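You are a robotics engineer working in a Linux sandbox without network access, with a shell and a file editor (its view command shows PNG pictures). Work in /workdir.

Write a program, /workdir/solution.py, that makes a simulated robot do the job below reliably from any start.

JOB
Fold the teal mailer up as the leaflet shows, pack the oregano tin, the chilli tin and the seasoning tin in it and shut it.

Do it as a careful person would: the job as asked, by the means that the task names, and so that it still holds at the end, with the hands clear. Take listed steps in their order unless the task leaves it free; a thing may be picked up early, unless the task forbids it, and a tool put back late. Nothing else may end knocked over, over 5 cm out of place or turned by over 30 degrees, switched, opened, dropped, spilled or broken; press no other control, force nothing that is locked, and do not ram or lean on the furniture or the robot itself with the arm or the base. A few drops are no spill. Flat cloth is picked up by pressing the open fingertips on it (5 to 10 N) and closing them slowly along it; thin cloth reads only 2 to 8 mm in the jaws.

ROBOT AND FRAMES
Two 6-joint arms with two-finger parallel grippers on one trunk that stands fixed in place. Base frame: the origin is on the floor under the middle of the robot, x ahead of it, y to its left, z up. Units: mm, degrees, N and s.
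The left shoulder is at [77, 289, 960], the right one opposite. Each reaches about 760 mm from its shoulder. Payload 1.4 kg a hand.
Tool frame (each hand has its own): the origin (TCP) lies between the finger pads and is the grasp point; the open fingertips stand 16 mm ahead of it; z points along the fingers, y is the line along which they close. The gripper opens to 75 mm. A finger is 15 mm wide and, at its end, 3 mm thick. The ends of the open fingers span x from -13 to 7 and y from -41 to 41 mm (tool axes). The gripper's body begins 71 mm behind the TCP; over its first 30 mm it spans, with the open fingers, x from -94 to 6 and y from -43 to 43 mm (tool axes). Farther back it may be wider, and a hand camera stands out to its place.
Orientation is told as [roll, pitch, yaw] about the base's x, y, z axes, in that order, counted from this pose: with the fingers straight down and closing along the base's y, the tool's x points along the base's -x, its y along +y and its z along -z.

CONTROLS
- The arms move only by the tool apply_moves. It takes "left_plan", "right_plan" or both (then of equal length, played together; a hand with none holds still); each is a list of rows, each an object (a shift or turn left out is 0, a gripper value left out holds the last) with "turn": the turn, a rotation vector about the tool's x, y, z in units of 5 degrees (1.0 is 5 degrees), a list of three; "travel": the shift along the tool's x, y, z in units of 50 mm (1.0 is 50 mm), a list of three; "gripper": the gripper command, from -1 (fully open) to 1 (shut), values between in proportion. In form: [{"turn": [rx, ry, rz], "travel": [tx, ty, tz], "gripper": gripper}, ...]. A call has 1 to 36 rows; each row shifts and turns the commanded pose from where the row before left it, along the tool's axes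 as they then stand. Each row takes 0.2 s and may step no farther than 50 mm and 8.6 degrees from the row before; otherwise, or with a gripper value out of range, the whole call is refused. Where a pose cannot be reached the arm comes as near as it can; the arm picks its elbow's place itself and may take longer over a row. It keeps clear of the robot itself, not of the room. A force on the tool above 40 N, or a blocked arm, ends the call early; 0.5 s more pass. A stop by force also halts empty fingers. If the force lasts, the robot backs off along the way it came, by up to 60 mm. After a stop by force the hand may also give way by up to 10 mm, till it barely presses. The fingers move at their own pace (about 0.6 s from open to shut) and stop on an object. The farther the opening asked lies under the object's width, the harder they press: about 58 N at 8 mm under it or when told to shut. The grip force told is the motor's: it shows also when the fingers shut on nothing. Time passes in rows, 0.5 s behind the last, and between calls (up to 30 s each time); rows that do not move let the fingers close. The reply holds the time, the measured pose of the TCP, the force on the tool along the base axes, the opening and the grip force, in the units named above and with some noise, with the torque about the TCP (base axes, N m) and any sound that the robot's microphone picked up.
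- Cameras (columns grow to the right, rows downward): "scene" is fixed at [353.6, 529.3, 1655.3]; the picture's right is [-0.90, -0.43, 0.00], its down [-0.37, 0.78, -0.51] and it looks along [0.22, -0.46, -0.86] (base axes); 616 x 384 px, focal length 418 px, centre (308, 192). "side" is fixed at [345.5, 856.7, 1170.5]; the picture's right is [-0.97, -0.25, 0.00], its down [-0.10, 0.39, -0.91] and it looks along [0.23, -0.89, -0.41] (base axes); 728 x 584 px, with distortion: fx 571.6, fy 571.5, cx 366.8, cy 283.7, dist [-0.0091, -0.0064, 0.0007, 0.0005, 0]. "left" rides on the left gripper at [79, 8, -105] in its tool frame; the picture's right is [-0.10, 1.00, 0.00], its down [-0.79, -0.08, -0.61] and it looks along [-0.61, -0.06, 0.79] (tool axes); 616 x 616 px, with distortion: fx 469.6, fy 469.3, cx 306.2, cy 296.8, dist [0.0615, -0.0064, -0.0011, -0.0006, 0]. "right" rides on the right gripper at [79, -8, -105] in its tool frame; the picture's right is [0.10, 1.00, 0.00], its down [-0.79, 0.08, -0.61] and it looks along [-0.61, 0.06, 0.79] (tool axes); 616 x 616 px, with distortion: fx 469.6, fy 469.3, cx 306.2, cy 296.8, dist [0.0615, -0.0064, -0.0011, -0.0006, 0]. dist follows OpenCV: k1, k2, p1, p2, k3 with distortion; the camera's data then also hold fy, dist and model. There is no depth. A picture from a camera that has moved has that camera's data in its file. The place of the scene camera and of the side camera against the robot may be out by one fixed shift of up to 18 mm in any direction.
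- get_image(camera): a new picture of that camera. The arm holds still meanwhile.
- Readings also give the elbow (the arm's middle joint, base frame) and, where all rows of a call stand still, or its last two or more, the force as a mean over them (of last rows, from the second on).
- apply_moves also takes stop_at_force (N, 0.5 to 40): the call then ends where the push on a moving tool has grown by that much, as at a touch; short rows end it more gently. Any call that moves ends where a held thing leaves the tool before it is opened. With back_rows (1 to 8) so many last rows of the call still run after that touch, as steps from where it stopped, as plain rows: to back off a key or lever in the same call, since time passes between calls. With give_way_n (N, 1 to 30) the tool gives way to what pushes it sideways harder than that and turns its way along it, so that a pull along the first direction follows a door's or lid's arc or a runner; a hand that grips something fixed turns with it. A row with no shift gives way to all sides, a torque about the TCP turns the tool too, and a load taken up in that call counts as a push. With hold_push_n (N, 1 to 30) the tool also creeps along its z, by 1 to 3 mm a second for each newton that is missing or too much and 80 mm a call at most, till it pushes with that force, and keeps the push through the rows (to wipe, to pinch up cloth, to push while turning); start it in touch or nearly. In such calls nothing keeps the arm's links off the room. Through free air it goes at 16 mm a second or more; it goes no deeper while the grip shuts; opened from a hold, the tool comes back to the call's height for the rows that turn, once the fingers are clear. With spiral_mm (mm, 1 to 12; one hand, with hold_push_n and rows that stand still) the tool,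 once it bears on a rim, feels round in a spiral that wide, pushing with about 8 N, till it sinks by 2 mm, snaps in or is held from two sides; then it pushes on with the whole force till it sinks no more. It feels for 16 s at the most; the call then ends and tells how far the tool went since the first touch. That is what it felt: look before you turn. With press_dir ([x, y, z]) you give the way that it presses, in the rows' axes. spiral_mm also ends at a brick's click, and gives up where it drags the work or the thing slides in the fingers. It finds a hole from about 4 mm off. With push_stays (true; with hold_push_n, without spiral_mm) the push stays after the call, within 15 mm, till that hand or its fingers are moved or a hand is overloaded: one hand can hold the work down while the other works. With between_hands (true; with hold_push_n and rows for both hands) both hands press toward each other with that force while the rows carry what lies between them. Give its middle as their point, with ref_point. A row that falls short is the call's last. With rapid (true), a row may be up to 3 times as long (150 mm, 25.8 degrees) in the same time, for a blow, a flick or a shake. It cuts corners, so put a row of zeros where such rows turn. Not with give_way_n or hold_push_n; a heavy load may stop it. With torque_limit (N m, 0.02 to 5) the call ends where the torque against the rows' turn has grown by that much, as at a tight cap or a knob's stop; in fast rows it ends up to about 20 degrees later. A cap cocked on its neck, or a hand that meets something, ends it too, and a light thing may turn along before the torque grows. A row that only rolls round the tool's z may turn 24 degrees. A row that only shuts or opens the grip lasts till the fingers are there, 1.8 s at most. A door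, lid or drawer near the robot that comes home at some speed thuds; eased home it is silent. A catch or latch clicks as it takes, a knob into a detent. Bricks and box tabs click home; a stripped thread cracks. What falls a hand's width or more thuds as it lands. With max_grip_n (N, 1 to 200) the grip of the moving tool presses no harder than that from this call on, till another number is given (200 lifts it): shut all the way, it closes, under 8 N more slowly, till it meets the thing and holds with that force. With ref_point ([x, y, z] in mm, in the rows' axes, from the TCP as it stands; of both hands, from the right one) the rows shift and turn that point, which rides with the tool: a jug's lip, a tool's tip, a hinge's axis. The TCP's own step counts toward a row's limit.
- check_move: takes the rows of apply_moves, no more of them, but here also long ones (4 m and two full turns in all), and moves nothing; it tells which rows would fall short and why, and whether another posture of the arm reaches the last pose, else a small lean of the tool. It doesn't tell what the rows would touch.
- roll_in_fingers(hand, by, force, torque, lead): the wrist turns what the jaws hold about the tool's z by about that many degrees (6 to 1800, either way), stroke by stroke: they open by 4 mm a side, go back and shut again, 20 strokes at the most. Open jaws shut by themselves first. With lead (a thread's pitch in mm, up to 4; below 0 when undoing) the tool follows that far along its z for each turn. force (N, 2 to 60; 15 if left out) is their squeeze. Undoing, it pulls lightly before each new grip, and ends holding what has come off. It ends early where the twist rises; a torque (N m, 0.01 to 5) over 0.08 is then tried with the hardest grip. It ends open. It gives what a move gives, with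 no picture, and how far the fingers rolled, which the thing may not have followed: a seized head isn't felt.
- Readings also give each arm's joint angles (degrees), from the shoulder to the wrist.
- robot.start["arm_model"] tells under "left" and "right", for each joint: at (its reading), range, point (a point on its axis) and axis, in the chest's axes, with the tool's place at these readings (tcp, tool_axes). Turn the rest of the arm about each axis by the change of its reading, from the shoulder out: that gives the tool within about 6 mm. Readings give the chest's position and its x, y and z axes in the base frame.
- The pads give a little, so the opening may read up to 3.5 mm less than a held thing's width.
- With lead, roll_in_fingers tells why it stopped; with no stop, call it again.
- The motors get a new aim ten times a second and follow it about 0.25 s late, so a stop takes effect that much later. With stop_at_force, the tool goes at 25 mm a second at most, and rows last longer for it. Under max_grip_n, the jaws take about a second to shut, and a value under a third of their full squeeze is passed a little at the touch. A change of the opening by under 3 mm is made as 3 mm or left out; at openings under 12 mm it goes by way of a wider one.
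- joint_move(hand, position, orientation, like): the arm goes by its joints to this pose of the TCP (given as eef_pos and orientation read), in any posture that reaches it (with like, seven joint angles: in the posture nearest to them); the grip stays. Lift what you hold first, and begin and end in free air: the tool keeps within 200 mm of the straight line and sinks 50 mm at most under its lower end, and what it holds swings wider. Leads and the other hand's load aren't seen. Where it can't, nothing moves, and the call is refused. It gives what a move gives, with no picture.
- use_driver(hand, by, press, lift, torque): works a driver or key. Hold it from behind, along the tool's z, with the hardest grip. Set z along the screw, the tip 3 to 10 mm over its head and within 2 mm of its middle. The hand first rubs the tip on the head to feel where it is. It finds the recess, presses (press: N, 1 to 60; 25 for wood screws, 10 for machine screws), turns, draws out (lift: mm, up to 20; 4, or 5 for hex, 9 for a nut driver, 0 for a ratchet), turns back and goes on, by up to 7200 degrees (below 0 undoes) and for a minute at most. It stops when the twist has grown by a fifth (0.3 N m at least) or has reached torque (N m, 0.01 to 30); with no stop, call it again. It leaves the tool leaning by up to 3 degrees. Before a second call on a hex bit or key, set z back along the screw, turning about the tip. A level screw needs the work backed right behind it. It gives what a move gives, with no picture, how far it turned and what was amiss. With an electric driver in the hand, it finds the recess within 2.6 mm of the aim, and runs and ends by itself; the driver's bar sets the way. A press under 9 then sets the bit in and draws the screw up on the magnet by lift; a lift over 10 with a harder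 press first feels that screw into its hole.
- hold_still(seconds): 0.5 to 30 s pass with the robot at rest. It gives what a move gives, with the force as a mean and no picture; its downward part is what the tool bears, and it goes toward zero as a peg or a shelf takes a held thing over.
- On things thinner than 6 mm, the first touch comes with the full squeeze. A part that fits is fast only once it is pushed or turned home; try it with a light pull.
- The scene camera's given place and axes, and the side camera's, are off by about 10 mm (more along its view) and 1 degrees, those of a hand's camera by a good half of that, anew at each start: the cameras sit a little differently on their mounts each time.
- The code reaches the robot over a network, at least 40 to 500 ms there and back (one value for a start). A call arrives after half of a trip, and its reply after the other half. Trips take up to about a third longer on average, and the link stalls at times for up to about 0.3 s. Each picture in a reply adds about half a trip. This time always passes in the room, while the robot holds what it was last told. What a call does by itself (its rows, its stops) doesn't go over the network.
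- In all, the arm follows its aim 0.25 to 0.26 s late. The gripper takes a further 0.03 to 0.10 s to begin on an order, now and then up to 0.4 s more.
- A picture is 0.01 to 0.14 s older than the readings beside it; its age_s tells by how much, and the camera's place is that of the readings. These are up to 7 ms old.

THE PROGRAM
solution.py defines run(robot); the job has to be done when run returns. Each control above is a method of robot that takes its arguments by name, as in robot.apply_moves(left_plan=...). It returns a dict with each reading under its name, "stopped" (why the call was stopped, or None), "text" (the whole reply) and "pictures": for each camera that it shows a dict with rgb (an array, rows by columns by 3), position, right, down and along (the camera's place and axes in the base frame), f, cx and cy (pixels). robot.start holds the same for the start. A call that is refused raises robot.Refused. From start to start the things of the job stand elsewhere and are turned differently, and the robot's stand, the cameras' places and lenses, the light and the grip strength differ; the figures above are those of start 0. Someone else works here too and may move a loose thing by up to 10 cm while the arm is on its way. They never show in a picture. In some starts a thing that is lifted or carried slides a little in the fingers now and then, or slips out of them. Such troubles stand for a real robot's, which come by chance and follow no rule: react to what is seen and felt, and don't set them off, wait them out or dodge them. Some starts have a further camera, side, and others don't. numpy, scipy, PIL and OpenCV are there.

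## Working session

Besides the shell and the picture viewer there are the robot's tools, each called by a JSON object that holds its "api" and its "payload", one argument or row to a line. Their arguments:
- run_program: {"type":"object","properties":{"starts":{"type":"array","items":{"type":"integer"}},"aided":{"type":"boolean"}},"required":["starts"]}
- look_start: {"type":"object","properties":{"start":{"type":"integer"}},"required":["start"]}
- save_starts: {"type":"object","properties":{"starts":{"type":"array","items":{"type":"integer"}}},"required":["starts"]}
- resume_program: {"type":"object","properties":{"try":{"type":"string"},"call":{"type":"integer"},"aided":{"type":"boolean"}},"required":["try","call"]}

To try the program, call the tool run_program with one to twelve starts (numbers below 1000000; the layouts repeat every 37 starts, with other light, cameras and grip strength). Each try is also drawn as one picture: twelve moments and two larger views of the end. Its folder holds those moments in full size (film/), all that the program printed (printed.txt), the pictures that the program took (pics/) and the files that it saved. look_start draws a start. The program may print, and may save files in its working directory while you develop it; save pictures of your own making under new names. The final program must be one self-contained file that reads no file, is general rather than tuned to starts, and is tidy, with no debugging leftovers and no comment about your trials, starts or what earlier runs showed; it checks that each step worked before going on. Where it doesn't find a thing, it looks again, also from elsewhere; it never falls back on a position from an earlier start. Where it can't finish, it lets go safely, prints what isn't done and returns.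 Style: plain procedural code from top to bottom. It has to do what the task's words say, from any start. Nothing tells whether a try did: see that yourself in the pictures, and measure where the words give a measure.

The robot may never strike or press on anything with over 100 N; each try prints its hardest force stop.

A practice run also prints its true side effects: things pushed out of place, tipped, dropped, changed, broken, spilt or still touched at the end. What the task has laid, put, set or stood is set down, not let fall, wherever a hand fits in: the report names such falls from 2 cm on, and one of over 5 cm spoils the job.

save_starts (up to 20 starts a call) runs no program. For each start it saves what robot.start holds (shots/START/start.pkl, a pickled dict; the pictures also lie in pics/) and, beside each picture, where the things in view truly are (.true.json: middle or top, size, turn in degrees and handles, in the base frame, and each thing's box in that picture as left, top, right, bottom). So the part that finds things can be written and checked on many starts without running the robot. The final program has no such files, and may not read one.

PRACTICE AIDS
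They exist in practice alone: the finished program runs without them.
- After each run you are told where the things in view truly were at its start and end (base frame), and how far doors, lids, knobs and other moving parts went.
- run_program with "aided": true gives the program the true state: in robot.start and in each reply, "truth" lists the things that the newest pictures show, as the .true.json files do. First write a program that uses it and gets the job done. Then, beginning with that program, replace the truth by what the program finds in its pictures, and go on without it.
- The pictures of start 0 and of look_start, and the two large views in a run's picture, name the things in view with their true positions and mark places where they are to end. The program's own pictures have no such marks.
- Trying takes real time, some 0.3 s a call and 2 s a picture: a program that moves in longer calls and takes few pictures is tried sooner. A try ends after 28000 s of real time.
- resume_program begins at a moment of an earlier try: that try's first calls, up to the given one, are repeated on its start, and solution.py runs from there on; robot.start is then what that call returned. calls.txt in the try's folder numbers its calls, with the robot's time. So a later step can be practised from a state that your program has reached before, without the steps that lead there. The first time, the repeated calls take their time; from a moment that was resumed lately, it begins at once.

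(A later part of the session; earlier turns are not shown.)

```bash
cd /workdir && cat src/a_base.py src/b_vision.py
```

```text
"""Folds a roll-end mailer from its flat blank, packs three tins into it and shuts it.

Lengths are in mm and angles in degrees.  The mailer's frame has its origin on the table under the middle of the
floor, X to the right side wall and Y to the lid.
"""
import cv2
import numpy as np
from scipy.ndimage import map_coordinates
from scipy.optimize import least_squares
from scipy.spatial import cKDTree

HANDS = ('left', 'right')
SIDE = {'left': 1, 'right': -1}
OTHER = {'left': 'right', 'right': 'left'}
OPEN, SHUT = -1., 1.
S = {}


class GiveUp(Exception):
    """A step did not work and cannot be repeated."""


# ---------------------------------------------------------------- geometry

def A(*values):
    return np.array(values, float)


X, Y, Z = np.eye(3)


def unit(v):
    return np.array(v, float) / np.linalg.norm(v, axis=-1, keepdims=True)


def sin(angle):
    return np.sin(np.radians(angle))


def cos(angle):
    return np.cos(np.radians(angle))


def atan(y, x):
    return np.degrees(np.arctan2(y, x))


def wrap(angle):
    return (angle + 180) % 360 - 180


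def turn(vector):
    """The rotation matrix of a rotation vector."""
    return cv2.Rodrigues(np.radians(np.array(vector, float)))[0]


def turn_of(R):
    """The rotation vector of a rotation matrix."""
    axis = A(R[2, 1] - R[1, 2], R[0, 2] - R[2, 0], R[1, 0] - R[0, 1]) / 2
    size = np.linalg.norm(axis)
    return axis / max(size, 1e-12) * atan(size, (np.trace(R) - 1) / 2)


def Rx(angle):
    return turn([angle, 0, 0])


def Ry(angle):
    return turn([0, angle, 0])


def Rz(angle):
    return turn([0, 0, angle])


def tool_axes(fingers, camera):
    """The tool's axes with the fingers pointing one way and the camera as far as can be toward another."""
    z = unit(fingers)
    x = unit(camera - z * (camera * z).sum(-1, keepdims=True))
    return np.stack([x, np.cross(z, x), z], -1)


def lean(toward, angle):
    """Straight down, tipped by an angle toward a level direction."""
    return -Z * cos(angle) + unit(toward) * sin(angle)


# ---------------------------------------------------------------- the arms

JOINT_RANGE = np.array([[-148, 173], [-88, 118], [2, 175], [-88, 88], [2, 178], [-118, 118]], float)
FLANGE = np.array([[0., 0, 1], [0, 1, 0], [-1, 0, 0]])
WRIST_TO_TCP = A(44, 0, 166.3)
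TIP = A(.5, 0, 16)
STIFFNESS = A(80, 80, 80, 12, 15, 15)
MASSES = A(1.4, 1., .45, .4, .7)
# What may be off in an arm: its joints' zeros, gains and sag, its foot's shift and tilt, its camera's shift and tilt.
ERROR_MEAN = np.r_[np.zeros(12), 0, .04, .08, .5, .5, .1, np.zeros(12)]
ERROR_SIZE = np.r_[.4, .6, .6, 3, 2, 2, [.012] * 6, .01, .05, .1, .4, .6, .2, 25, 25, 15, .6, .8, 4, 9, 7, 9, .7, .7, .7]


def shoulder(hand):
    return A(60, 300 * SIDE[hand], 960)


def forward(hand, q):
    """The TCP's pose at these joint angles, and a point and the axis of each joint."""
    s = SIDE[hand]
    R = Rz(-s * q[0])
    points = [shoulder(hand), shoulder(hand) + 20 * R[:, 0]]
    for angle, link in ((q[1], (0, 0, 264)), (q[2] - 90, (245, 0, 60)), (q[3], (74, 0, 0))):
        R = R @ Ry(angle)
        points.append(points[-1] + R @ link)
    T = R @ Rz(s * (q[4] - 90)) @ Rx(-s * q[5]) @ FLANGE
    axes = [-s * Z, R[:, 1], R[:, 1], R[:, 1], s * R[:, 2], -s * T[:, 2]]
    return points[-1] + T @ WRIST_TO_TCP, T, np.array(points + points[-1:]), np.array(axes)


def inverse(hand, p, R):
    """The joint angles of TCP poses, and how far they stay from the arm's limits."""
    s = SIDE[hand]
    w, U = p - R @ WRIST_TO_TCP - shoulder(hand), R @ FLANGE.T
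    pan = atan(w[..., 1], w[..., 0])
    ahead = cos(pan) * U[..., 0, 0] + sin(pan) * U[..., 1, 0]
    across = cos(pan)[..., None] * U[..., 1, :] - sin(pan)[..., None] * U[..., 0, :]
    acos = lambda c: np.degrees(np.arccos(np.clip(c, -1, 1)))
    yaw, pitch, roll = 90 - acos(across[..., 0]), atan(-U[..., 2, 0], ahead), atan(-across[..., 2], across[..., 1])
    out, up = np.hypot(w[..., 0], w[..., 1]) - 20 - 74 * cos(pitch), w[..., 2] + 74 * sin(pitch)
    upper, fore, span = 264., np.hypot(245, 60), np.hypot(out, up)
    lift = atan(out, up) - acos((upper ** 2 + span ** 2 - fore ** 2) / (2 * upper * span))
    elbow = acos((span ** 2 - upper ** 2 - fore ** 2) / (2 * upper * fore)) + atan(60, 245)
    q = np.stack([-s * pan, lift, elbow, pitch - lift - elbow + 90, 90 + s * yaw, -s * roll], -1)
    return q, np.minimum(np.minimum(q - JOINT_RANGE[:, 0], JOINT_RANGE[:, 1] - q).min(-1), (upper + fore - span) / 2)


def posture(hand, p, R):
    """The joint angles of a TCP pose and the torques that gravity puts on the joints there."""
    q = inverse(hand, p, R)[0]
    _, T, points, axes = forward(hand, q)
    centres = np.array([(points[1] + points[2]) / 2, (points[2] + points[3]) / 2, points[3], points[4], points[4] + T @ (5, 0, 60)])
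    moments = [MASSES[k:] @ (centres[k:] - point) for k, point in zip((0, 0, 1, 2, 4, 4), points)]
    return q, np.cross(axes, moments)[:, 2] * 9.81e-3


def erring_pose(hand, q, torques, error):
    """Where an arm with these errors truly holds its TCP."""
    p, R = forward(hand, q + error[:6] + error[6:12] * (q - (30, 30, 100, 30, 90, 0)) - error[12:18] * torques)[:2]
    tilt = turn(error[21:24])
    return shoulder(hand) + error[18:21] + tilt @ (p - shoulder(hand)), tilt @ R


def true_pose(hand, p, R):
    """Where the TCP truly is when it reads p and R."""
    q, torques = posture(hand, p, R)
    p0, R0 = forward(hand, q)[:2]
    p1, R1 = erring_pose(hand, q, torques, S['error'][hand])
    return p + p1 - p0, R1 @ R0.T @ R


def reading_for(hand, p, R):
    """What the TCP has to read in order to be at p and R."""
    aim, axes = p, R
    for _ in range(3):
        got, got_axes = true_pose(hand, aim, axes)
        aim, axes = aim + p - got, R @ got_axes.T @ axes
    return aim, axes


def reading(hand, reply=None):
    reply = reply or S['reply']
    roll, pitch, yaw = reply[hand + '_orientation']
    return A(*reply[hand + '_eef_pos']), Rz(yaw) @ Ry(pitch) @ Rx(roll) @ np.diag([-1., 1, -1])


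# ---------------------------------------------------------------- the mailer and how it is seen

CARD = 2.9
TABLE = 740.

def mirrored(half):
    return half + [(-x, y) for x, y in reversed(half)]

# name: (parent, a point of the crease, crease axis, outline), in the flat blank's own frame
PANELS = {
    'floor': (None, (0, 59), (-1, 0), [(98.3, -59), (98.3, 59), (-98.3, 59), (-98.3, -59)]),
    'front': ('floor', (0, -59), (-1, 0), mirrored([(4, -111.8), (8, -114.5), (11, -122), (95.6, -122), (95.6, -59)])),
    'back': ('floor', (0, 59), (1, 0), mirrored([(95.6, 59), (95.6, 122)])),
    'lid': ('back', (0, 122), (1, 0), mirrored([(87, 122), (87, 236.2)])),
    'tuck': ('lid', (0, 236.2), (1, 0), mirrored([(82, 236.2), (82, 272), (79.5, 282), (72, 289.5), (62, 292)])),
}
for _side, _s in (('R', 1), ('L', -1)):
    for _name, _parent, _x, _outline in (
            ('front ear', 'front', 95, [(95, -120), (125, -118), (150, -104), (150, -64), (148, -62), (95, -62)]),
            ('back ear', 'back', 95, [(95, 62), (148, 62), (150, 64), (150, 104), (125, 118), (95, 120)]),
            ('outer', 'floor', 98.3, [(98.3, -60.5), (161.4, -60.5), (161.4, 60.5), (98.3, 60.5)]),
            ('top', 'outer ' + _side, 161.4, [(161.4, -56.5), (168, -56.5), (168, 56.5), (161.4, 56.5)]),
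            ('inner', 'top ' + _side, 168, [(168, -56.3), (229.5, -53.5), (229.5, 53.5), (168, 56.3)]),
            ('wing', 'lid', 87, [(87, 124), (100, 127.5), (110, 133), (120, 142), (130, 155), (140.5, 173),
                                 (140.5, 210.5), (87, 229)])):
        PANELS[_name + ' ' + _side] = (_parent, (_s * _x, 0), (0, -_s), [(_s * x, y) for x, y in _outline][::_s])
SLOTS = [[(x - 2.2, y - 12), (x - 2.2, y + 12), (x + 2.2, y + 12), (x + 2.2, y - 12)]
         for x in (-91.7, 91.7) for y in (-31, 31)]


def edge_samples(name, spacing=5.):
    """Points along a panel's rim, their outward normals, and whether the rim is cut there or a crease."""
    creases = [(A(*v[1]), A(*v[2])) for k, v in PANELS.items() if v[0] and name in (k, v[0])]
    others = [np.float32(v[3]) for k, v in PANELS.items() if k == PANELS[name][0] or v[0] == name]
    points, normals, cut = [], [], []
    for loop in [PANELS[name][3]] + (SLOTS if name == 'floor' else []):
        for a, b in zip(np.array(loop, float), np.roll(np.array(loop, float), -1, 0)):
            count = max(1, int(np.linalg.norm(b - a) / spacing))
            normal = unit([b[1] - a[1], a[0] - b[0]])
            for k in range(count):
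                p = a + (b - a) * (k + .5) / count
                points.append([*p, 0])
                normals.append([*normal, 0])
                cut.append(all(cv2.pointPolygonTest(o, tuple(p + .4 * normal), False) < 0 for o in others))
    return np.array(points), np.array(normals), np.array(cut)


def face_samples(name):
    """Points all over a panel."""
    outline = np.float32(PANELS[name][3])
    low, high = outline.min(0), outline.max(0)
    inner = [(x, y, 0) for x in np.arange(low[0] + 3, high[0], 7.) for y in np.arange(low[1] + 3, high[1], 7.)
             if cv2.pointPolygonTest(outline, (float(x), float(y)), False) > 0]
    return np.r_[inner, EDGES[name][0]]


EDGES = {name: edge_samples(name) for name in PANELS}
FACES = {name: face_samples(name) for name in PANELS}


def panel_poses(angles):
    """Each panel's turn and shift, from its middle plane in the flat blank to the mailer's frame."""
    poses = {None: (np.eye(3), A(0, 0, CARD / 2))}
    for name, (parent, point, axis, _) in PANELS.items():
        R, t = poses[parent]
        fold = turn(A(*axis, 0) * angles.get(name, 0.))
        poses[name] = (R @ fold, t + R @ (A(*point, 0) - fold @ A(*point, 0)))
    del poses[None]
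    return poses


def pixels(pic, P):
    """Pixels of points given in the camera's axes."""
    z = np.maximum(P[..., 2], 1.)
    x, y = P[..., 0] / z, P[..., 1] / z
    k1, k2, p1, p2, k3 = pic.get('dist', np.zeros(5))
    r2 = np.minimum(x * x + y * y, 2.)
    d = 1 + r2 * (k1 + r2 * (k2 + r2 * k3))
    u = x * d + 2 * p1 * x * y + p2 * (r2 + 2 * x * x)
    v = y * d + 2 * p2 * x * y + p1 * (r2 + 2 * y * y)
    return np.stack([pic['f'] * u + pic['cx'], pic.get('fy', pic['f']) * v + pic['cy']], -1)


def rays(pic, uv):
    """Directions of pixels in the camera's axes."""
    K = np.array([[pic['f'], 0, pic['cx']], [0, pic.get('fy', pic['f']), pic['cy']], [0, 0, 1]])
    xy = cv2.undistortPoints(np.array(uv, float).reshape(-1, 1, 2), K, np.array(pic.get('dist', np.zeros(5)), float))
    return np.c_[xy.reshape(-1, 2), np.ones(len(xy))]


def camera_pose(pic):
    u, _, v = np.linalg.svd(np.array([pic['right'], pic['down'], pic['along']], float).T)
    return A(*pic['position']), u @ v


def colours(pic):
    """Adds to a picture how teal each pixel is, and masks of the card and of the robot's dark parts."""
    if 'teal' not in pic:
        rgb = cv2.GaussianBlur(np.array(pic['rgb'], np.float32), (0, 0), .7)
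        r, g, b = rgb[..., 0], rgb[..., 1], rgb[..., 2]
        pic['teal'] = np.minimum(g, b * 1.15) - r
        pic['light'] = g
        pic['card'] = (pic['teal'] > .27 * g + 3) & (b < 1.45 * g)
        grey = (rgb.max(2) - rgb.min(2) < .3 * g + 8) & ~pic['card']
        dark = grey & (g < .6 * np.percentile(g, 85))
        pic['robot'] = cv2.morphologyEx(dark.astype(np.uint8), cv2.MORPH_OPEN, np.ones((7, 7), np.uint8))
    return pic


def first_hit(poses, eye, points):
    """For the rays from the eye through the points: how far along (1 is the point) they first meet card, and which panel."""
    best, which = np.full(len(points), np.inf), np.full(len(points), -1)
    for index, (name, (R, t)) in enumerate(poses.items()):
        e, d = (eye - t) @ R, (points - eye) @ R
        s = (np.sign(e[2]) * CARD / 2 - e[2]) / np.where(abs(d[:, 2]) < 1e-9, 1e-9, d[:, 2])
        x, y = e[0] + s * d[:, 0], e[1] + s * d[:, 1]
        inside = np.zeros(len(points), bool)
        outline = PANELS[name][3]
        for (x0, y0), (x1, y1) in zip(outline, outline[1:] + outline[:1]):
            if y0 != y1:
                inside ^= ((y0 > y) != (y1 > y)) & (x < x0 + (y - y0) * (x1 - x0) / (y1 - y0))
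        hit = inside & (s > 0) & (s < best)
        best[hit], which[hit] = s[hit], index
    return best, which


def visible_edges(pic, eye, axes, angles):
    """Rim points of the faces that the camera sees, and where they and their outward normals fall in the picture."""
    poses = panel_poses(angles)
    local, index, world, out, cut, facing = [], [], [], [], [], []
    for k, (name, (R, t)) in enumerate(poses.items()):
        p, n, c = EDGES[name]
        side = np.sign((eye - t) @ R[:, 2])
        p = p + A(0, 0, side * CARD / 2)
        w = p @ R.T + t
        local.append(p), index.append(np.full(len(p), k)), world.append(w), out.append(n @ R.T), cut.append(c)
        facing.append(abs((eye - w) @ R[:, 2]) / np.linalg.norm(eye - w, axis=1))
    local, index, world, out, cut, facing = map(np.concatenate, (local, index, world, out, cut, facing))
    along = np.cross(out, np.array([R[:, 2] for R, _ in poses.values()])[index])
    C = (world - eye) @ axes
    uv = pixels(pic, C)
    tangent = pixels(pic, C + along @ axes) - uv
    normal = tangent[:, ::-1] * (1, -1) / np.maximum(np.linalg.norm(tangent, axis=1, keepdims=True), 1e-6)
    normal *= np.sign(((pixels(pic, C + out @ axes) - uv) * normal).sum(1))[:, None]
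    h, w = pic['rgb'].shape[:2]
    keep = (C[:, 2] > 30) & (facing > .12) & (uv > 4).all(1) & (uv < (w - 5, h - 5)).all(1)
    keep &= (abs(C[:, :2]) < 1.1 * C[:, 2:]).all(1) & (np.linalg.norm(tangent, axis=1) > .2 * pic['f'] / C[:, 2])
    local, index, world, out, cut, uv, normal, C = (a[keep] for a in (local, index, world, out, cut, uv, normal, C))
    shift = (np.c_[normal, np.zeros(len(uv))] * C[:, 2:] / pic['f']) @ axes.T
    seen = (first_hit(poses, eye, world - 1.5 * shift)[1] == index) & (first_hit(poses, eye, world + 3 * shift)[0] > .97)
    behind = first_hit(poses, eye, world + (3 + 1.2 * CARD * pic['f'] / C[:, 2:]) * shift)[1] >= 0
    rim = ((eye - world) * out).sum(1) / np.linalg.norm(eye - world, axis=1) * CARD * pic['f'] / C[:, 2]
    use = seen & np.where(cut, ~behind | (rim > 1.), ~behind & (rim < 0))
    return {'local': local[use], 'index': index[use], 'uv': uv[use], 'normal': normal[use]}


def find_edges(pic, edges, reach):
    """For each rim point, how far along its normal the teal ends in the picture, and whether that was seen."""
    s = np.arange(-reach - 3, reach + 3.1, .5)
    at = edges['uv'][:, None] + s[None, :, None] * edges['normal'][:, None]
    take = lambda key, order: map_coordinates(pic[key], [at[..., 1], at[..., 0]], order=order, mode='nearest')
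    teal, light, robot = take('teal', 1), take('light', 1), take('robot', 0)
    drop = teal[:, 4:-8] - teal[:, 8:-4]
    inner, level = teal[:, 1:-11], light[:, 1:-11]
    outer = np.minimum(teal[:, 9:-3], teal[:, 11:-1])
    good = (inner > .22 * level + 2) & (outer < .6 * inner) & (robot[:, 12:] == 0) & (robot[:, :-12] == 0) & (robot[:, 9:-3] == 0)
    score = np.where(good, np.minimum(drop / np.maximum(inner, 1), .6) + .001 * drop, 0) * np.exp(-.5 * (s[6:-6] / reach) ** 2)
    k = score.argmax(1)
    rows = np.arange(len(k))
    found = score[rows, k] > .15
    window = np.clip(k[:, None] + 6 + np.arange(-5, 6), 0, len(s) - 1)
    profile = np.clip(teal[rows[:, None], window] / np.maximum(inner[rows, k], 1)[:, None], 0, 1)
    profile = np.minimum.accumulate(profile, axis=1)
    floor = profile[:, -1:]
    width = ((profile - floor) / np.maximum(1 - floor, .2)).sum(1)
    hidden = robot[:, len(s) // 2 - 6:len(s) // 2 + 7].any(1)
    return s[k + 6] + (width - 5.5) * .5, found, hidden


def fit_mailer(views, place, angles, free={}, slack=(8., 3.), reaches=(20, 12, 7, 4, 3)):
    """Fits the mailer's place, its free creases and a small error of each camera to the card's edges in the views.

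    A view is a picture with the camera's place, its axes and how far they may be off.  free and slack tell how far
    each crease and the mailer's place and turn may be off.
    """
    names = list(free)
    shared = 3 + len(names)
    sigma = np.r_[slack[0], slack[0], slack[1], [free[n] for n in names], np.repeat([s for v in views for s in v[3]], 3)]

    def folded(x):
        return {**angles, **{n: angles.get(n, 0.) + d for n, d in zip(names, x[3:])}}

    def camera(x, k):
        own, F = x[shared + 6 * k:][:6], Rz(place[2] + x[2])
        return F.T @ (views[k][1] + own[:3] - A(*(place[:2] + x[:2]), TABLE)), F.T @ turn(own[3:]) @ views[k][2]

    def project(x, edges):
        poses = list(panel_poses(folded(x)).values())
        turns, shifts = np.array([p[0] for p in poses]), np.array([p[1] for p in poses])
        along = []
        for k, e in enumerate(edges):
            eye, axes = camera(x, k)
            points = np.einsum('nij,nj->ni', turns[e['index']], e['local']) + shifts[e['index']]
            along.append((pixels(views[k][0], (points - eye) @ axes) * e['normal']).sum(1))
        return np.concatenate(along)

    x = np.zeros(len(sigma))
    for reach in reaches:
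        edges = [visible_edges(colours(v[0]), *camera(x, k), folded(x)) for k, v in enumerate(views)]
        offset, found, hidden = map(np.concatenate, zip(*[find_edges(v[0], e, reach) for v, e in zip(views, edges)]))
        base = project(x, edges)
        J = np.array([(project(x + .02 * d, edges) - base) / .02 for d in np.eye(len(x))]).T
        step = np.zeros(len(x))
        for scale in (.5, .35, .25, .2, .2):
            weight = found / (1 + ((offset - J @ step) / (scale * reach)) ** 2) ** 2 / (1.5 + .15 * reach) ** 2
            H = J.T @ (J * weight[:, None]) + np.diag(sigma ** -2.)
            step = np.linalg.solve(H, J.T @ (weight * offset) - x / sigma ** 2)
        x = x + step
    good = found & (abs(offset - J @ step) < 1.5)
    seen = good | ~hidden
    index = np.concatenate([e['index'] for e in edges])
    cov = np.linalg.inv(H)
    doubt = np.sqrt(np.diag(cov))
    return {'place': place + x[:3], 'angles': folded(x), 'cov': cov, 'place doubt': doubt[:3], 'doubt': dict(zip(names, doubt[3:])),
            'cameras': [(v[1] + x[shared + 6 * k:][:3], turn(x[shared + 6 * k + 3:][:3]) @ v[2]) for k, v in enumerate(views)],
            'good': int(good.sum()), 'seen': int(seen.sum()), 'score': good.sum() - .7 * (seen & ~good).sum(),
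            'counts': {n: (int(good[index == k].sum()), int(seen[index == k].sum())) for k, n in enumerate(PANELS)}}


def mismatch(view, place, angles):
    """How many blocks of 8 by 8 pixels are teal where the mailer would not be, or not teal where it would."""
    pic, eye, axes, _ = view
    shape, F = np.zeros(pic['card'][4::8, 4::8].shape, np.uint8), Rz(place[2])
    for name, (R, t) in panel_poses(angles).items():
        C = ((PANELS[name][3] @ R.T[:2] + t) @ F.T + A(*place[:2], TABLE) - eye) @ axes
        cv2.fillPoly(shape, [np.int32(2 * pixels(pic, np.maximum(C, (-999, -999, 20))) - 8)], 1, shift=4)
    return ((shape != pic['card'][4::8, 4::8]) & (pic['robot'][4::8, 4::8] == 0)).sum()


def match_outline(view, place, angles, free):
    """Bends the free creases step by step till the mailer's outline best covers the teal."""
    cost = lambda trial: mismatch(view, place, trial) + sum(3 * abs(trial.get(name, 0) - angles.get(name, 0)) / free[name] for name in free)
    best = angles
    for step in (2, 2, 1, 1, .5):
        for name, size in free.items():
            best = min(({**best, name: best.get(name, 0) + way * step * size} for way in (0, -1, 1)), key=cost)
    return best


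def top_view(pic, eye, axes, layer, centre, half, cell, height, fill=0.):
    """A layer of the picture laid out on a level plane: rows run along y, columns along x."""
    steps = np.arange(-half, half + cell / 2, cell)
    x, y = np.meshgrid(centre[0] + steps, centre[1] + steps)
    C = (np.stack([x, y, np.full_like(x, height)], -1) - eye) @ axes
    uv = np.where((abs(C[..., :2]) < 1.1 * C[..., 2:]).all(-1)[..., None], pixels(pic, C), -9).astype(np.float32)
    return cv2.remap(np.float32(layer), uv[..., 0], uv[..., 1], cv2.INTER_LINEAR, borderValue=fill)


def match_blank(views, centre, reach, yaws, cell=5.):
    """The place and turn at which the flat blank's outline best covers the teal in the views."""
    half = int(320 / cell)
    evidence = 0
    for pic, eye, axes, _ in views:
        rgb = np.float32(colours(pic)['rgb'])
        layer = pic['card'] * 1. - (rgb[..., 0] > rgb[..., 2] * 1.08 + 3) - .15 * (~pic['card'] & (pic['robot'] == 0))
        evidence = evidence + top_view(pic, eye, axes, layer, centre, (half + int(reach / cell)) * cell, cell, TABLE + CARD)
    best = (-np.inf,)
    for yaw in yaws:
        shape = np.zeros((2 * half + 1,) * 2, np.uint8)
        for _, _, _, outline in PANELS.values():
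            cv2.fillPoly(shape, [np.int32(np.round((np.array(outline) @ Rz(yaw)[:2, :2].T / cell + half) * 16))], 1, shift=4)
        ring = cv2.dilate(shape, np.ones((11, 11), np.uint8)) - shape
        score = cv2.matchTemplate(evidence, np.float32(shape), cv2.TM_CCORR) - cv2.matchTemplate(np.maximum(evidence, -.3), np.float32(ring), cv2.TM_CCORR)
        row, col = np.unravel_index(score.argmax(), score.shape)
        best = max(best, (score.max() / shape.sum(), centre[0] + (col - int(reach / cell)) * cell, centre[1] + (row - int(reach / cell)) * cell, yaw))
    return best



def match_folded(view, place, angles):
    """The place within a hand's width or two of this one at which most of the partly folded mailer falls on teal."""
    pic, eye, axes, _ = view
    places = place + np.stack(np.meshgrid(*[np.arange(-140, 141, 10.)] * 2, np.arange(-42, 43, 7.)), -1).reshape(-1, 3)
    rim = card_points(angles, 6)
    points = np.dstack([placed(places, rim), np.tile(TABLE + rim[:, 2], (len(places), 1))])
    uv = pixels(pic, (points - eye) @ axes)
    layer = np.maximum(cv2.dilate(np.uint8(pic['card']), np.ones((9, 9), np.uint8)), .6 * pic['robot'])
    return places[map_coordinates(layer, [uv[..., 1], uv[..., 0]], order=0, cval=.5).mean(1).argmax()]


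# name: (hue, its spread, saturation)
TINS = {'oregano tin': (125, 36, .4), 'chilli tin': (356, 19, .4), 'seasoning tin': (27, 17, .75)}


def match_tin(view, name, centre, reach):
    """Where a disc of a tin's size and colour stands out best from what lies round it, and by how much."""
    pic, eye, axes, _ = view
    hue, saturation, value = cv2.split(cv2.cvtColor(cv2.GaussianBlur(np.float32(pic['rgb']), (0, 0), .8), cv2.COLOR_RGB2HSV))
    own, spread, full = TINS[name]
    layer = np.clip((spread - abs(wrap(hue - own))) / 6, 0, 1) * np.clip(saturation / full, 0, 1) * np.clip(value / 25 - 1, 0, 1)
    grown = 17 / (eye[2] - TABLE - 21)
    for cell, half, band in ((3., reach, 13), (1., 16, 5)):
        steps = np.dstack(np.meshgrid(*[np.arange(-66, 66.1, cell)] * 2))
        out = np.min([np.linalg.norm(steps - more * (centre - eye[:2]), axis=-1) - 23.3 * (1 + more) for more in np.linspace(0, grown, 6)], 0)
        inside, ring = (out < 0) & (out > -band), (out > 0) & (out < band)
        evidence = top_view(pic, eye, axes, layer, centre, half + 66, cell, TABLE + 4)
        score = cv2.matchTemplate(evidence, np.float32(inside / inside.sum() - ring / ring.sum()), cv2.TM_CCORR)
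        centre = centre + A(*np.unravel_index(score.argmax(), score.shape)[::-1]) * cell - half
    return centre, score.max()
```

```bash
cd /workdir && cat src/c_motion.py
```

```text
# ---------------------------------------------------------------- moving

# Points of a hand, in the tool's frame: camera, gripper body and wrist.
HAND_POINTS = np.array([[104, -20, -105], [104, 20, -105], [79, 0, -85], [79, 0, -125], [-94, -45, -62], [-94, 45, -62],
                        [6, -58, -71], [6, 58, -71], [-80, 0, -170], [-8, 0, -170], [-44, 40, -170], [-44, -40, -170]], float)
# A finger's rim as x, thickness and z; and balls round the gripper's body, its motor and its camera as x, y, z and radius.
FINGER = [(0, 0, 14), (-4, 1, 0), (4, 4, -14), (-24, 4, -14), (4, 8, -38), (-43, 8, -38), (-68, 11, -54)]
HAND_BALLS = [(x, y, -77, 15) for x in (-81, -44, -7) for y in (-32, 0, 32)] + [(-44, 0, z, 33) for z in (-115, -155, -195)] \
    + [(20, 0, -130, 9), (50, 0, -125, 9), (89, 0, -118, 26)]


def mailer_frame(place=None):
    x, y, yaw = S['place'] if place is None else place
    return A(x, y, TABLE), Rz(yaw)


def in_room(point, axes, at=TIP, place=None):
    """The TCP pose that puts the tool's point 'at' on a point of the mailer's frame."""
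    origin, F = mailer_frame(place)
    return origin + F @ (np.array(point, float) - axes @ at), F @ axes


def tip_now(hand, at=TIP, force=(0, 0, 0)):
    """Where a point of the tool is now while it pushes with a force, and the tool's axes, in the mailer's frame."""
    origin, F = mailer_frame()
    p, R = bearing(hand, *true_pose(hand, *reading(hand)), -F @ force, at, False)
    return F.T @ (p + R @ at - origin), F.T @ R


def margin(hand, p, R):
    """How much room a TCP pose leaves to the arm's limits, the robot's body and the table; below 0 it is not to be had."""
    points = p[..., None, :] + HAND_POINTS @ np.swapaxes(R, -1, -2)
    body = np.maximum(points[..., 0] - 168, 800 - points[..., 2]) / 2
    return np.minimum(inverse(hand, p, R)[1], np.minimum(body, (points[..., 2] - TABLE - 5) * 2).min(-1))


def move(plans, step=25., swing=6., **options):
    """Plays lists of (position, axes, grip[, rows]) in the room's frame, one list a hand, all in step."""
    rows, aims = {h: [] for h in plans}, {h: [] for h in plans}
    last = {h: S['aim'][h] for h in plans}
    for k in range(max(map(len, plans.values()))):
        goals = {h: plan[min(k, len(plan) - 1)] for h, plan in plans.items()}
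        ends = {h: reading_for(h, *goal[:2]) for h, goal in goals.items()}
        count = max(max(np.linalg.norm(ends[h][0] - last[h][0]) / step, np.linalg.norm(turn_of(last[h][1].T @ ends[h][1])) / swing,
                        *goals[h][3:], 1) for h in plans)
        count = int(np.ceil(count - 1e-6))
        for h in plans:
            p, R = last[h]
            shift, spin = (ends[h][0] - p) / count, turn_of(R.T @ ends[h][1]) / count
            for _ in range(count):
                rows[h].append({'travel': (R.T @ shift / 50).tolist(), 'turn': (spin / 5).tolist()})
                if goals[h][2] is not None:
                    rows[h][-1]['gripper'] = float(goals[h][2])
                p, R = p + shift, R @ turn(spin)
                aims[h].append((p, R))
            last[h] = ends[h]
    total = len(rows[next(iter(plans))])
    size = int(np.ceil(total / np.ceil(total / 36)))
    for first in range(0, total, size):
        reply = S['reply'] = S['robot'].apply_moves(**{h + '_plan': rows[h][first:first + size] for h in plans}, **options)
        S['heard'] += reply['text']
        short = [h for h in plans if reply['stopped'] or h + ' hand out of reach' in reply['text']]
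        for h in plans:
            S['aim'][h] = reading(h) if h in short else aims[h][min(first + size, total) - 1]
        if short:
            return False
    return True


def bearing(hand, p, R, force, at=TIP, motors=True, torque=(0, 0, 0)):
    """The pose to aim at so that the soft arm, held up at p and R, pushes with a force at a point of the tool."""
    q = inverse(hand, p, R)[0]
    p0, R0, points, axes = forward(hand, q)
    give = S['error'][hand][12:18].clip(0) + motors * np.degrees(1 / STIFFNESS)
    p1, R1 = forward(hand, q + (np.cross(axes, p0 + R0 @ at - points) @ force + axes @ torque) / 1000 * give)[:2]
    return p + p1 - p0, R1 @ R0.T @ R


def step_to(point, axes, grip=None, rows=1, force=(0, 0, 0), at=TIP, torque=(0, 0, 0)):
    """A waypoint in the mailer's frame: where the tool's point 'at' goes, and the force it is to push with there."""
    return {'point': np.array(point, float), 'axes': axes, 'grip': grip, 'rows': rows, 'force': np.array(force, float), 'at': at, 'torque': torque}


def sweep(plans, **options):
    """Moves the hands through their waypoints, in step."""
    F = mailer_frame()[1]
    return move({h: [(*bearing(h, *in_room(w['point'], w['axes'], w['at']), F @ w['force'], w['at'], True, F @ w['torque']), w['grip'], w['rows'])
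                     for w in plan] for h, plan in plans.items()}, **options)


def hover(hand, point, axes, grip=SHUT, at=TIP):
    return fly(hand, *in_room(point, axes, at), grip)


def arm_balls(hand, p, R, width):
    """Centres and radii of balls that cover a hand and its forearm, for TCP poses."""
    local = np.array([(x, s * (width / 2 + thick), z, 3) for s in (-1, 1) for x, thick, z in FINGER] + HAND_BALLS)
    q = inverse(hand, p, R)[0][..., None]
    ahead, pitch = X * cos(q[..., 0, :]) - Y * sin(q[..., 0, :]) * SIDE[hand], q[..., 1:4, :].sum(-2) - 90
    elbow = shoulder(hand) + ahead * (20 + 264 * sin(q[..., 1, :])) + Z * 264 * cos(q[..., 1, :])
    wrist = p - R @ WRIST_TO_TCP - 74 * (ahead * cos(pitch) - Z * sin(pitch))
    forearm = wrist[..., None, :] + (elbow - wrist)[..., None, :] * np.linspace(0, 1, 5)[:, None]
    return np.concatenate([p[..., None, :] + local[:, :3] @ np.swapaxes(R, -1, -2), forearm], -2), np.r_[local[:, 3], [42] * 5]


def clearance(hand, p, R, width=None):
    """How far an arm stays, at TCP poses, from the mailer, from other things, from the other arm and from its own limits."""
    other, (origin, F) = OTHER[hand], mailer_frame()
    balls, radii = arm_balls(hand, p, R, S['reply'][hand + '_width'] if width is None else width)
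    card = cKDTree(np.concatenate([FACES[name] @ turned.T + shift for name, (turned, shift) in panel_poses(S['angles']).items()]))
    things = np.minimum(np.maximum(room_at(balls), balls[..., 2] - TABLE - 25), room_at(balls, False))
    gaps = np.minimum(card.query((balls - origin) @ F)[0], things)
    for centre, radius in zip(*arm_balls(other, *true_pose(other, *reading(other)), S['reply'][other + '_width'])):
        gaps = np.minimum(gaps, np.linalg.norm(balls - centre, axis=-1) - radius - 25)
    return np.minimum((gaps - radii).min(-1), 2.5 * margin(hand, p, R))


def flight(hand, p, R):
    """Poses on a clear way to a pose: off the start, across with the wrist's joints turning evenly, and onto the goal."""
    p0, R0 = true_pose(hand, *S['aim'][hand])
    q0, q1 = inverse(hand, p0, R0)[0], inverse(hand, p, R)[0]
    count = int(max(np.linalg.norm(p - p0) / 25, abs(q1 - q0).max() / 6)) + 2
    turns = np.array([R0] * 6 + [forward(hand, q)[1] for q in np.linspace(q0, q1, count)[1:-1]] + [R] * 6)
    random = np.random.default_rng(0)
    for tries, size in ((1, 0), (150, 45), (300, 110)):
        off, onto = random.normal(size=(2, tries, 3)) * size + size * Z
        ways = np.concatenate([np.linspace(p0 + 0 * off, p0 + off, 6, axis=1), np.linspace(p0 + off, p + onto, count, axis=1)[:, 1:-1],
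                               np.linspace(p + onto, p + 0 * onto, 6, axis=1)], 1)
        clear = clearance(hand, ways, turns)
        gone = np.cumsum(np.linalg.norm(np.diff(ways, axis=1, prepend=ways[:, :1]), axis=-1), 1)
        wanted = np.minimum(np.minimum(clear[:, :1] + .15 * gone, clear[:, -1:] + .15 * (gone[:, -1:] - gone)) - 2, 18)
        lack = (wanted - clear).max(1).clip(0)
        best = np.argmin(lack + .01 * gone[:, -1])
        if lack[best] < 3:
            break
    LOG('   fly', hand, 'size', size, 'lack %.0f' % lack[best], 'ends', clear[best, [0, -1]], [f.function for f in __import__('inspect').stack()[2:5]]) if size or clear[best, -1] < 5 else 0
    return list(zip(ways[best], turns))[5:None if size else -5]


def fly(hand, p, R, grip=None):
    """Goes to a pose through free air, once more from where the hand reads if it did not get there."""
    for _ in range(3):
        move({hand: [(*pose, grip) for pose in flight(hand, p, R)]}, step=40., swing=8.3)
        S['aim'][hand], aim = reading(hand), S['aim'][hand]
        there, axes = true_pose(hand, *reading(hand))
        if np.linalg.norm(there - p) < 12 and np.linalg.norm(turn_of(axes.T @ R)) < 4:
            S['aim'][hand] = aim
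            return True
    return False


def park(hand, grip=None):
    """Takes a hand out of the way, to its own side."""
    s = SIDE[hand]
    return fly(hand, A(300, 40 + 440 * s, TABLE + 200), tool_axes(lean(X, 15), -X), grip)


# ---------------------------------------------------------------- looking

def snap(camera):
    """A new view: the picture, where its camera truly is, and how far that may be off."""
    pic = colours(dict(S['robot'].get_image(camera=camera)['pictures'][camera]))
    if camera not in HANDS:
        return (pic, *camera_pose(pic), (15., 1.5))
    eye, axes = camera_pose(pic)
    pic['mount'] = S['mount'][camera]
    R = axes @ pic['mount'][1].T
    pic['reading'] = eye - R @ pic['mount'][0], R
    return hand_view(camera, pic)


def hand_view(hand, pic):
    return (pic, *mounted(pic, true_pose(hand, *pic['reading']), S['error'][hand]), (1., .25))


def mounted(pic, pose, error):
    """The pose of a hand's camera when the TCP has this pose."""
    p, R = pose
    return p + R @ (pic['mount'][0] + error[24:27]), R @ turn(error[27:30]) @ pic['mount'][1]


def fingertip_pixel(pics, error):
    """Where the end of the shut fingers stands out against the card, or None."""
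    u, v = np.int32(pixels(pics[0], tip_in_camera(pics[0], error)))
    finger = np.mean([~pic['card'][v - 25:v + 30, u - 30:u + 31] for pic in pics], 0) > .7
    rows = np.flatnonzero(finger.sum(1) >= 4)
    if len(pics) < 5 or not len(rows) or not 3 < rows[0] < 45:
        return None
    return A(u - 30 + np.nonzero(finger[rows[0] + 1:rows[0] + 5])[1].mean(), v - 25 + rows[0] - .5)


def tip_in_camera(pic, error):
    eye, axes = mounted(pic, (np.zeros(3), np.eye(3)), error)
    return (A(4.8, 0, 15.5) - eye) @ axes


def solve_arm(hand, shots):
    """The arm's errors that best explain where its camera was found in pictures of the blank, and what is left over."""
    pics = [pic for pic, _ in shots]
    postures = [posture(hand, *pic['reading']) for pic in pics]
    weights = [np.linalg.inv(np.linalg.cholesky(fit['cov'][3:, 3:] + np.diag([.5] * 3 + [.1] * 3) ** 2)) for _, fit in shots]
    tip = fingertip_pixel(pics, S['error'][hand])

    def residuals(error):
        parts = []
        for (pic, fit), (q, torques), weight in zip(shots, postures, weights):
            eye, axes = mounted(pic, erring_pose(hand, q, torques, error), error)
            parts.append(weight @ np.r_[fit['cameras'][0][0] - eye, turn_of(fit['cameras'][0][1] @ axes.T)])
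        if tip is not None:
            parts.append(pixels(pics[0], tip_in_camera(pics[0], error)) - tip)
        return np.r_[np.concatenate(parts), (error - ERROR_MEAN) / ERROR_SIZE]

    result = least_squares(residuals, S['error'][hand], x_scale=ERROR_SIZE, loss='soft_l1', f_scale=2., max_nfev=8)
    return result.x, np.sqrt((result.fun[:6 * len(shots)].reshape(-1, 6) ** 2).mean(1))


def camera_from_blank(view, spread):
    """Fits a camera's pose to the flat blank at its known place; None if the picture does not bear that out."""
    pic, eye, axes, _ = view
    best = fit_mailer([(pic, eye, axes, spread)], S['place'], {}, slack=(.01, .01), reaches=(30, 20, 12, 7, 4, 3))
    if best['good'] < .75 * best['seen']:
        _, x, y, yaw = match_blank([view], S['place'][:2], 70, S['place'][2] + np.arange(-10, 11, 2), 4.)
        back = Rz(S['place'][2] - yaw)
        moved = (pic, mailer_frame()[0] + back @ (eye - A(x, y, TABLE)), back @ axes, spread)
        best = max(best, fit_mailer([moved], S['place'], {}, slack=(.01, .01), reaches=(20, 12, 7, 4, 3, 3)), key=lambda f: f['score'])
    return best if best['good'] > max(60, .7 * best['seen']) else None


def calibration_poses(hand, count):
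    """Poses over the blank, as unlike each other as the arm allows, from which the camera sees much of its rim."""
    random = np.random.default_rng(0)
    origin, F = mailer_frame()
    toward = unit((origin - shoulder(hand)) * (1, 1, 0))
    pool = []
    for _ in range(2500):
        p = origin + A(*random.uniform(-170, 170, 2), random.uniform(65, 170))
        R = tool_axes(lean(Rz(random.uniform(-180, 180)) @ X, random.uniform(0, 45)), Rz(random.uniform(-110, 110)) @ -toward)
        eye, sight = p + R @ (79, 0, -105), R @ (-.45, 0, .89)
        spot = F.T @ (eye + sight * (TABLE - eye[2]) / min(sight[2], -.01) - origin)
        points = p + HAND_POINTS @ R.T
        if sight[2] < -.6 and abs(spot[0]) < 150 and -70 < spot[1] < 200 and points[:, 0].max() < origin[0] + 190 \
                and points[:, 2].min() > TABLE + 60 and margin(hand, p, R) > 12:
            pool.append((p, R, inverse(hand, p, R)[0] * (2, 2, 1.5, 1, 1.3, .7)))
    if len(pool) < count:
        raise GiveUp('the %s hand cannot look at the blank' % hand)
    chosen = [max(pool, key=lambda c: c[0][2] - 150 * (c[1] @ (-.45, 0, .89))[2])]
    while len(chosen) < count:
        chosen.append(max(pool, key=lambda c: min(np.linalg.norm(c[2] - d[2]) for d in chosen)))
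    tour = [chosen.pop(0)]
    while chosen:
        tour.append(chosen.pop(int(np.argmin([np.linalg.norm(c[2] - tour[-1][2]) for c in chosen]))))
    return [pose[:2] for pose in tour]


def calibrate(hand, count=12):
    """Learns how the arm and its camera are off by looking at the flat blank from many sides; tells whether the pictures agree."""
    shots, S['error'][hand] = [], ERROR_MEAN.copy()
    for pose in calibration_poses(hand, count):
        fly(hand, *pose, SHUT)
        view = snap(hand)
        fit = camera_from_blank(view, (25., 5.) if len(shots) < 3 else (12., 4.))
        if fit:
            shots.append((view[0], fit))
            S['error'][hand], misfit = solve_arm(hand, shots)
    LOG('cal', hand, len(shots), misfit.round(1), [f['good'] for _, f in shots]); LOG(np.array2string(S['error'][hand], precision=2))
    if len(shots) < .7 * count or (misfit > 2.5).sum() > 2:
        return False
    S['error'][hand] = solve_arm(hand, [shot for shot, off in zip(shots, misfit) if off <= 2.5])[0]
    S['pictures'][hand] = [pic for pic, _ in shots]
    return True


def begin(robot):
    S.clear()
    S.update(robot=robot, reply=robot.start, heard='', angles={}, tins={}, pictures={}, error={h: ERROR_MEAN.copy() for h in HANDS},
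             aim={h: reading(h, robot.start) for h in HANDS}, mount={})
    for hand in HANDS:
        if hand in robot.start.get('pictures', {}):
            (p, R), (eye, axes) = reading(hand), camera_pose(robot.start['pictures'][hand])
            S['mount'][hand] = R.T @ (eye - p), R.T @ axes


def best_fit(view, place, guesses, free, slack):
    """The fit to edges and outline that comes out best, starting from each guess."""
    guesses = guesses + [match_outline(view, place, min(guesses, key=lambda angles: mismatch(view, place, angles)), free)] * bool(free)
    fits = [fit_mailer([view], place, angles, free, slack) for angles in guesses]
    for fit in fits:
        fit['mismatch'] = mismatch(view, fit['place'], fit['angles'])
        fit['score'] -= .1 * fit['mismatch']
    fit = max(fits, key=lambda f: f['score'])
    fit['fine'] = fit['good'] > max(25, .55 * fit['seen']) and fit['mismatch'] < 650
    return fit


def look(hand, free={}, guesses=({},), slack=(4., 1.5)):
    """Corrects the mailer's place and the free creases by a new picture; tells whether it showed those most in doubt."""
    view, guesses = snap(hand), [{**S['angles'], **guess} for guess in guesses]
    fit = best_fit(view, S['place'], guesses, free, slack)
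    if not fit['fine'] and 'holder' not in S:
        fit = max(fit, best_fit(view, match_folded(view, S['place'], guesses[-1]), guesses, free, (12., 5.)), key=lambda f: f['score'])
    SEEN([view], fit, guesses, free, slack)
    if not fit['fine']:
        return False
    if 'holder' in S:
        (holder, point, axes, force), (old, F), (new, G) = S['holder'], mailer_frame(), mailer_frame(fit['place'])
        S['holder'] = holder, G.T @ (old + F @ point - new), G.T @ F @ axes, force
    S['place'], S['angles'] = fit['place'], fit['angles']
    return all(fit['doubt'][name] < .75 * size for name, size in free.items() if size >= 8)


def inspect(hand, target, sight, free={}, guesses=({},), slack=(4., 1.5), distance=340.):
    """Looks at a point of the mailer along a direction, and from elsewhere if that picture does not tell."""
    for attempt, aside in enumerate((0 * Z, -1.2 * Z, .5 * Y, -.5 * Y - Z)):
        origin, F = mailer_frame()
        survey(hand, origin + F @ target, F @ (unit(sight) + aside), distance + 25 * attempt)
        if look(hand, free, guesses, slack):
            return
    raise GiveUp('the mailer does not look as it should')


def survey(hand, target, sight, distance=340., grip=SHUT):
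    """Brings a hand's camera to look at a point of the room, as nearly along a direction as the arms allow."""
    random = np.random.default_rng(0)
    sights = unit(unit(sight) + random.normal(0, .22, (3000, 3)))
    R = tool_axes(sights, random.normal(size=(3000, 3))) @ Ry(24)
    p = target - distance * random.uniform(.85, 1.15, (3000, 1)) * sights - R @ (79, 0, -105)
    turning = abs(inverse(hand, p, R)[0] - inverse(hand, *reading(hand))[0]).max(1)
    best = np.argmax(.5 * np.minimum(clearance(hand, p, R), 30) + 25 * sights @ unit(sight) - .015 * turning)
    fly(hand, p[best], R[best], grip)


def opening(width):
    """The gripper's command for an opening."""
    return 1 - width / 37.5


def fingertip(axes, width, toward):
    """The end of the finger that lies farther toward a direction, in the tool's frame."""
    return TIP + A(0, (width / 2 + 1) * np.sign(axes[:, 1] @ toward), 0)


def hold(hand, w, force=18):
    """Presses the mailer on the table with the shut fingertips."""
    point, axes = w['point'], w['axes']
    hover(hand, point + 60 * Z, axes)
    sweep({hand: [step_to(point + 8 * Z, axes), step_to(point, axes, rows=2), step_to(point, axes, rows=4, force=-force * Z)]})
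    S['holder'] = hand, point, axes, force


def braced(hand, plan, **options):
    """Moves one hand through its waypoints while the hand that holds the mailer pushes back against it."""
    def against(w):
        _, point, axes, press = S['holder']
        force = -.7 * w['force'] * (1, 1, 0)
        return step_to(point, axes, force=force - press * Z, torque=np.cross(w['point'] - point, force) * (0, 0, 'rest' in S))

    return sweep({hand: plan, **({OTHER[hand]: [against(w) for w in plan]} if 'holder' in S else {})}, **options)


def given(point):
    """How far a point of the mailer has gone along with the fingers that grip it."""
    if 'rest' not in S:
        return np.zeros(3)
    (p0, R0), (p1, R1), F = S['rest'], reading(S['holder'][0]), mailer_frame()[1]
    return 1.3 * (F.T @ (p1 - p0) + np.cross(F.T @ np.radians(turn_of(R1 @ R0.T)), point - S['holder'][1]))


def let_go(height=90):
    """Lifts the hand that holds the mailer."""
    hand, point, axes, _ = S.pop('holder')
    sweep({hand: [step_to(point + 4 * Z, axes, rows=4), step_to(point + height * Z, axes)]})
```

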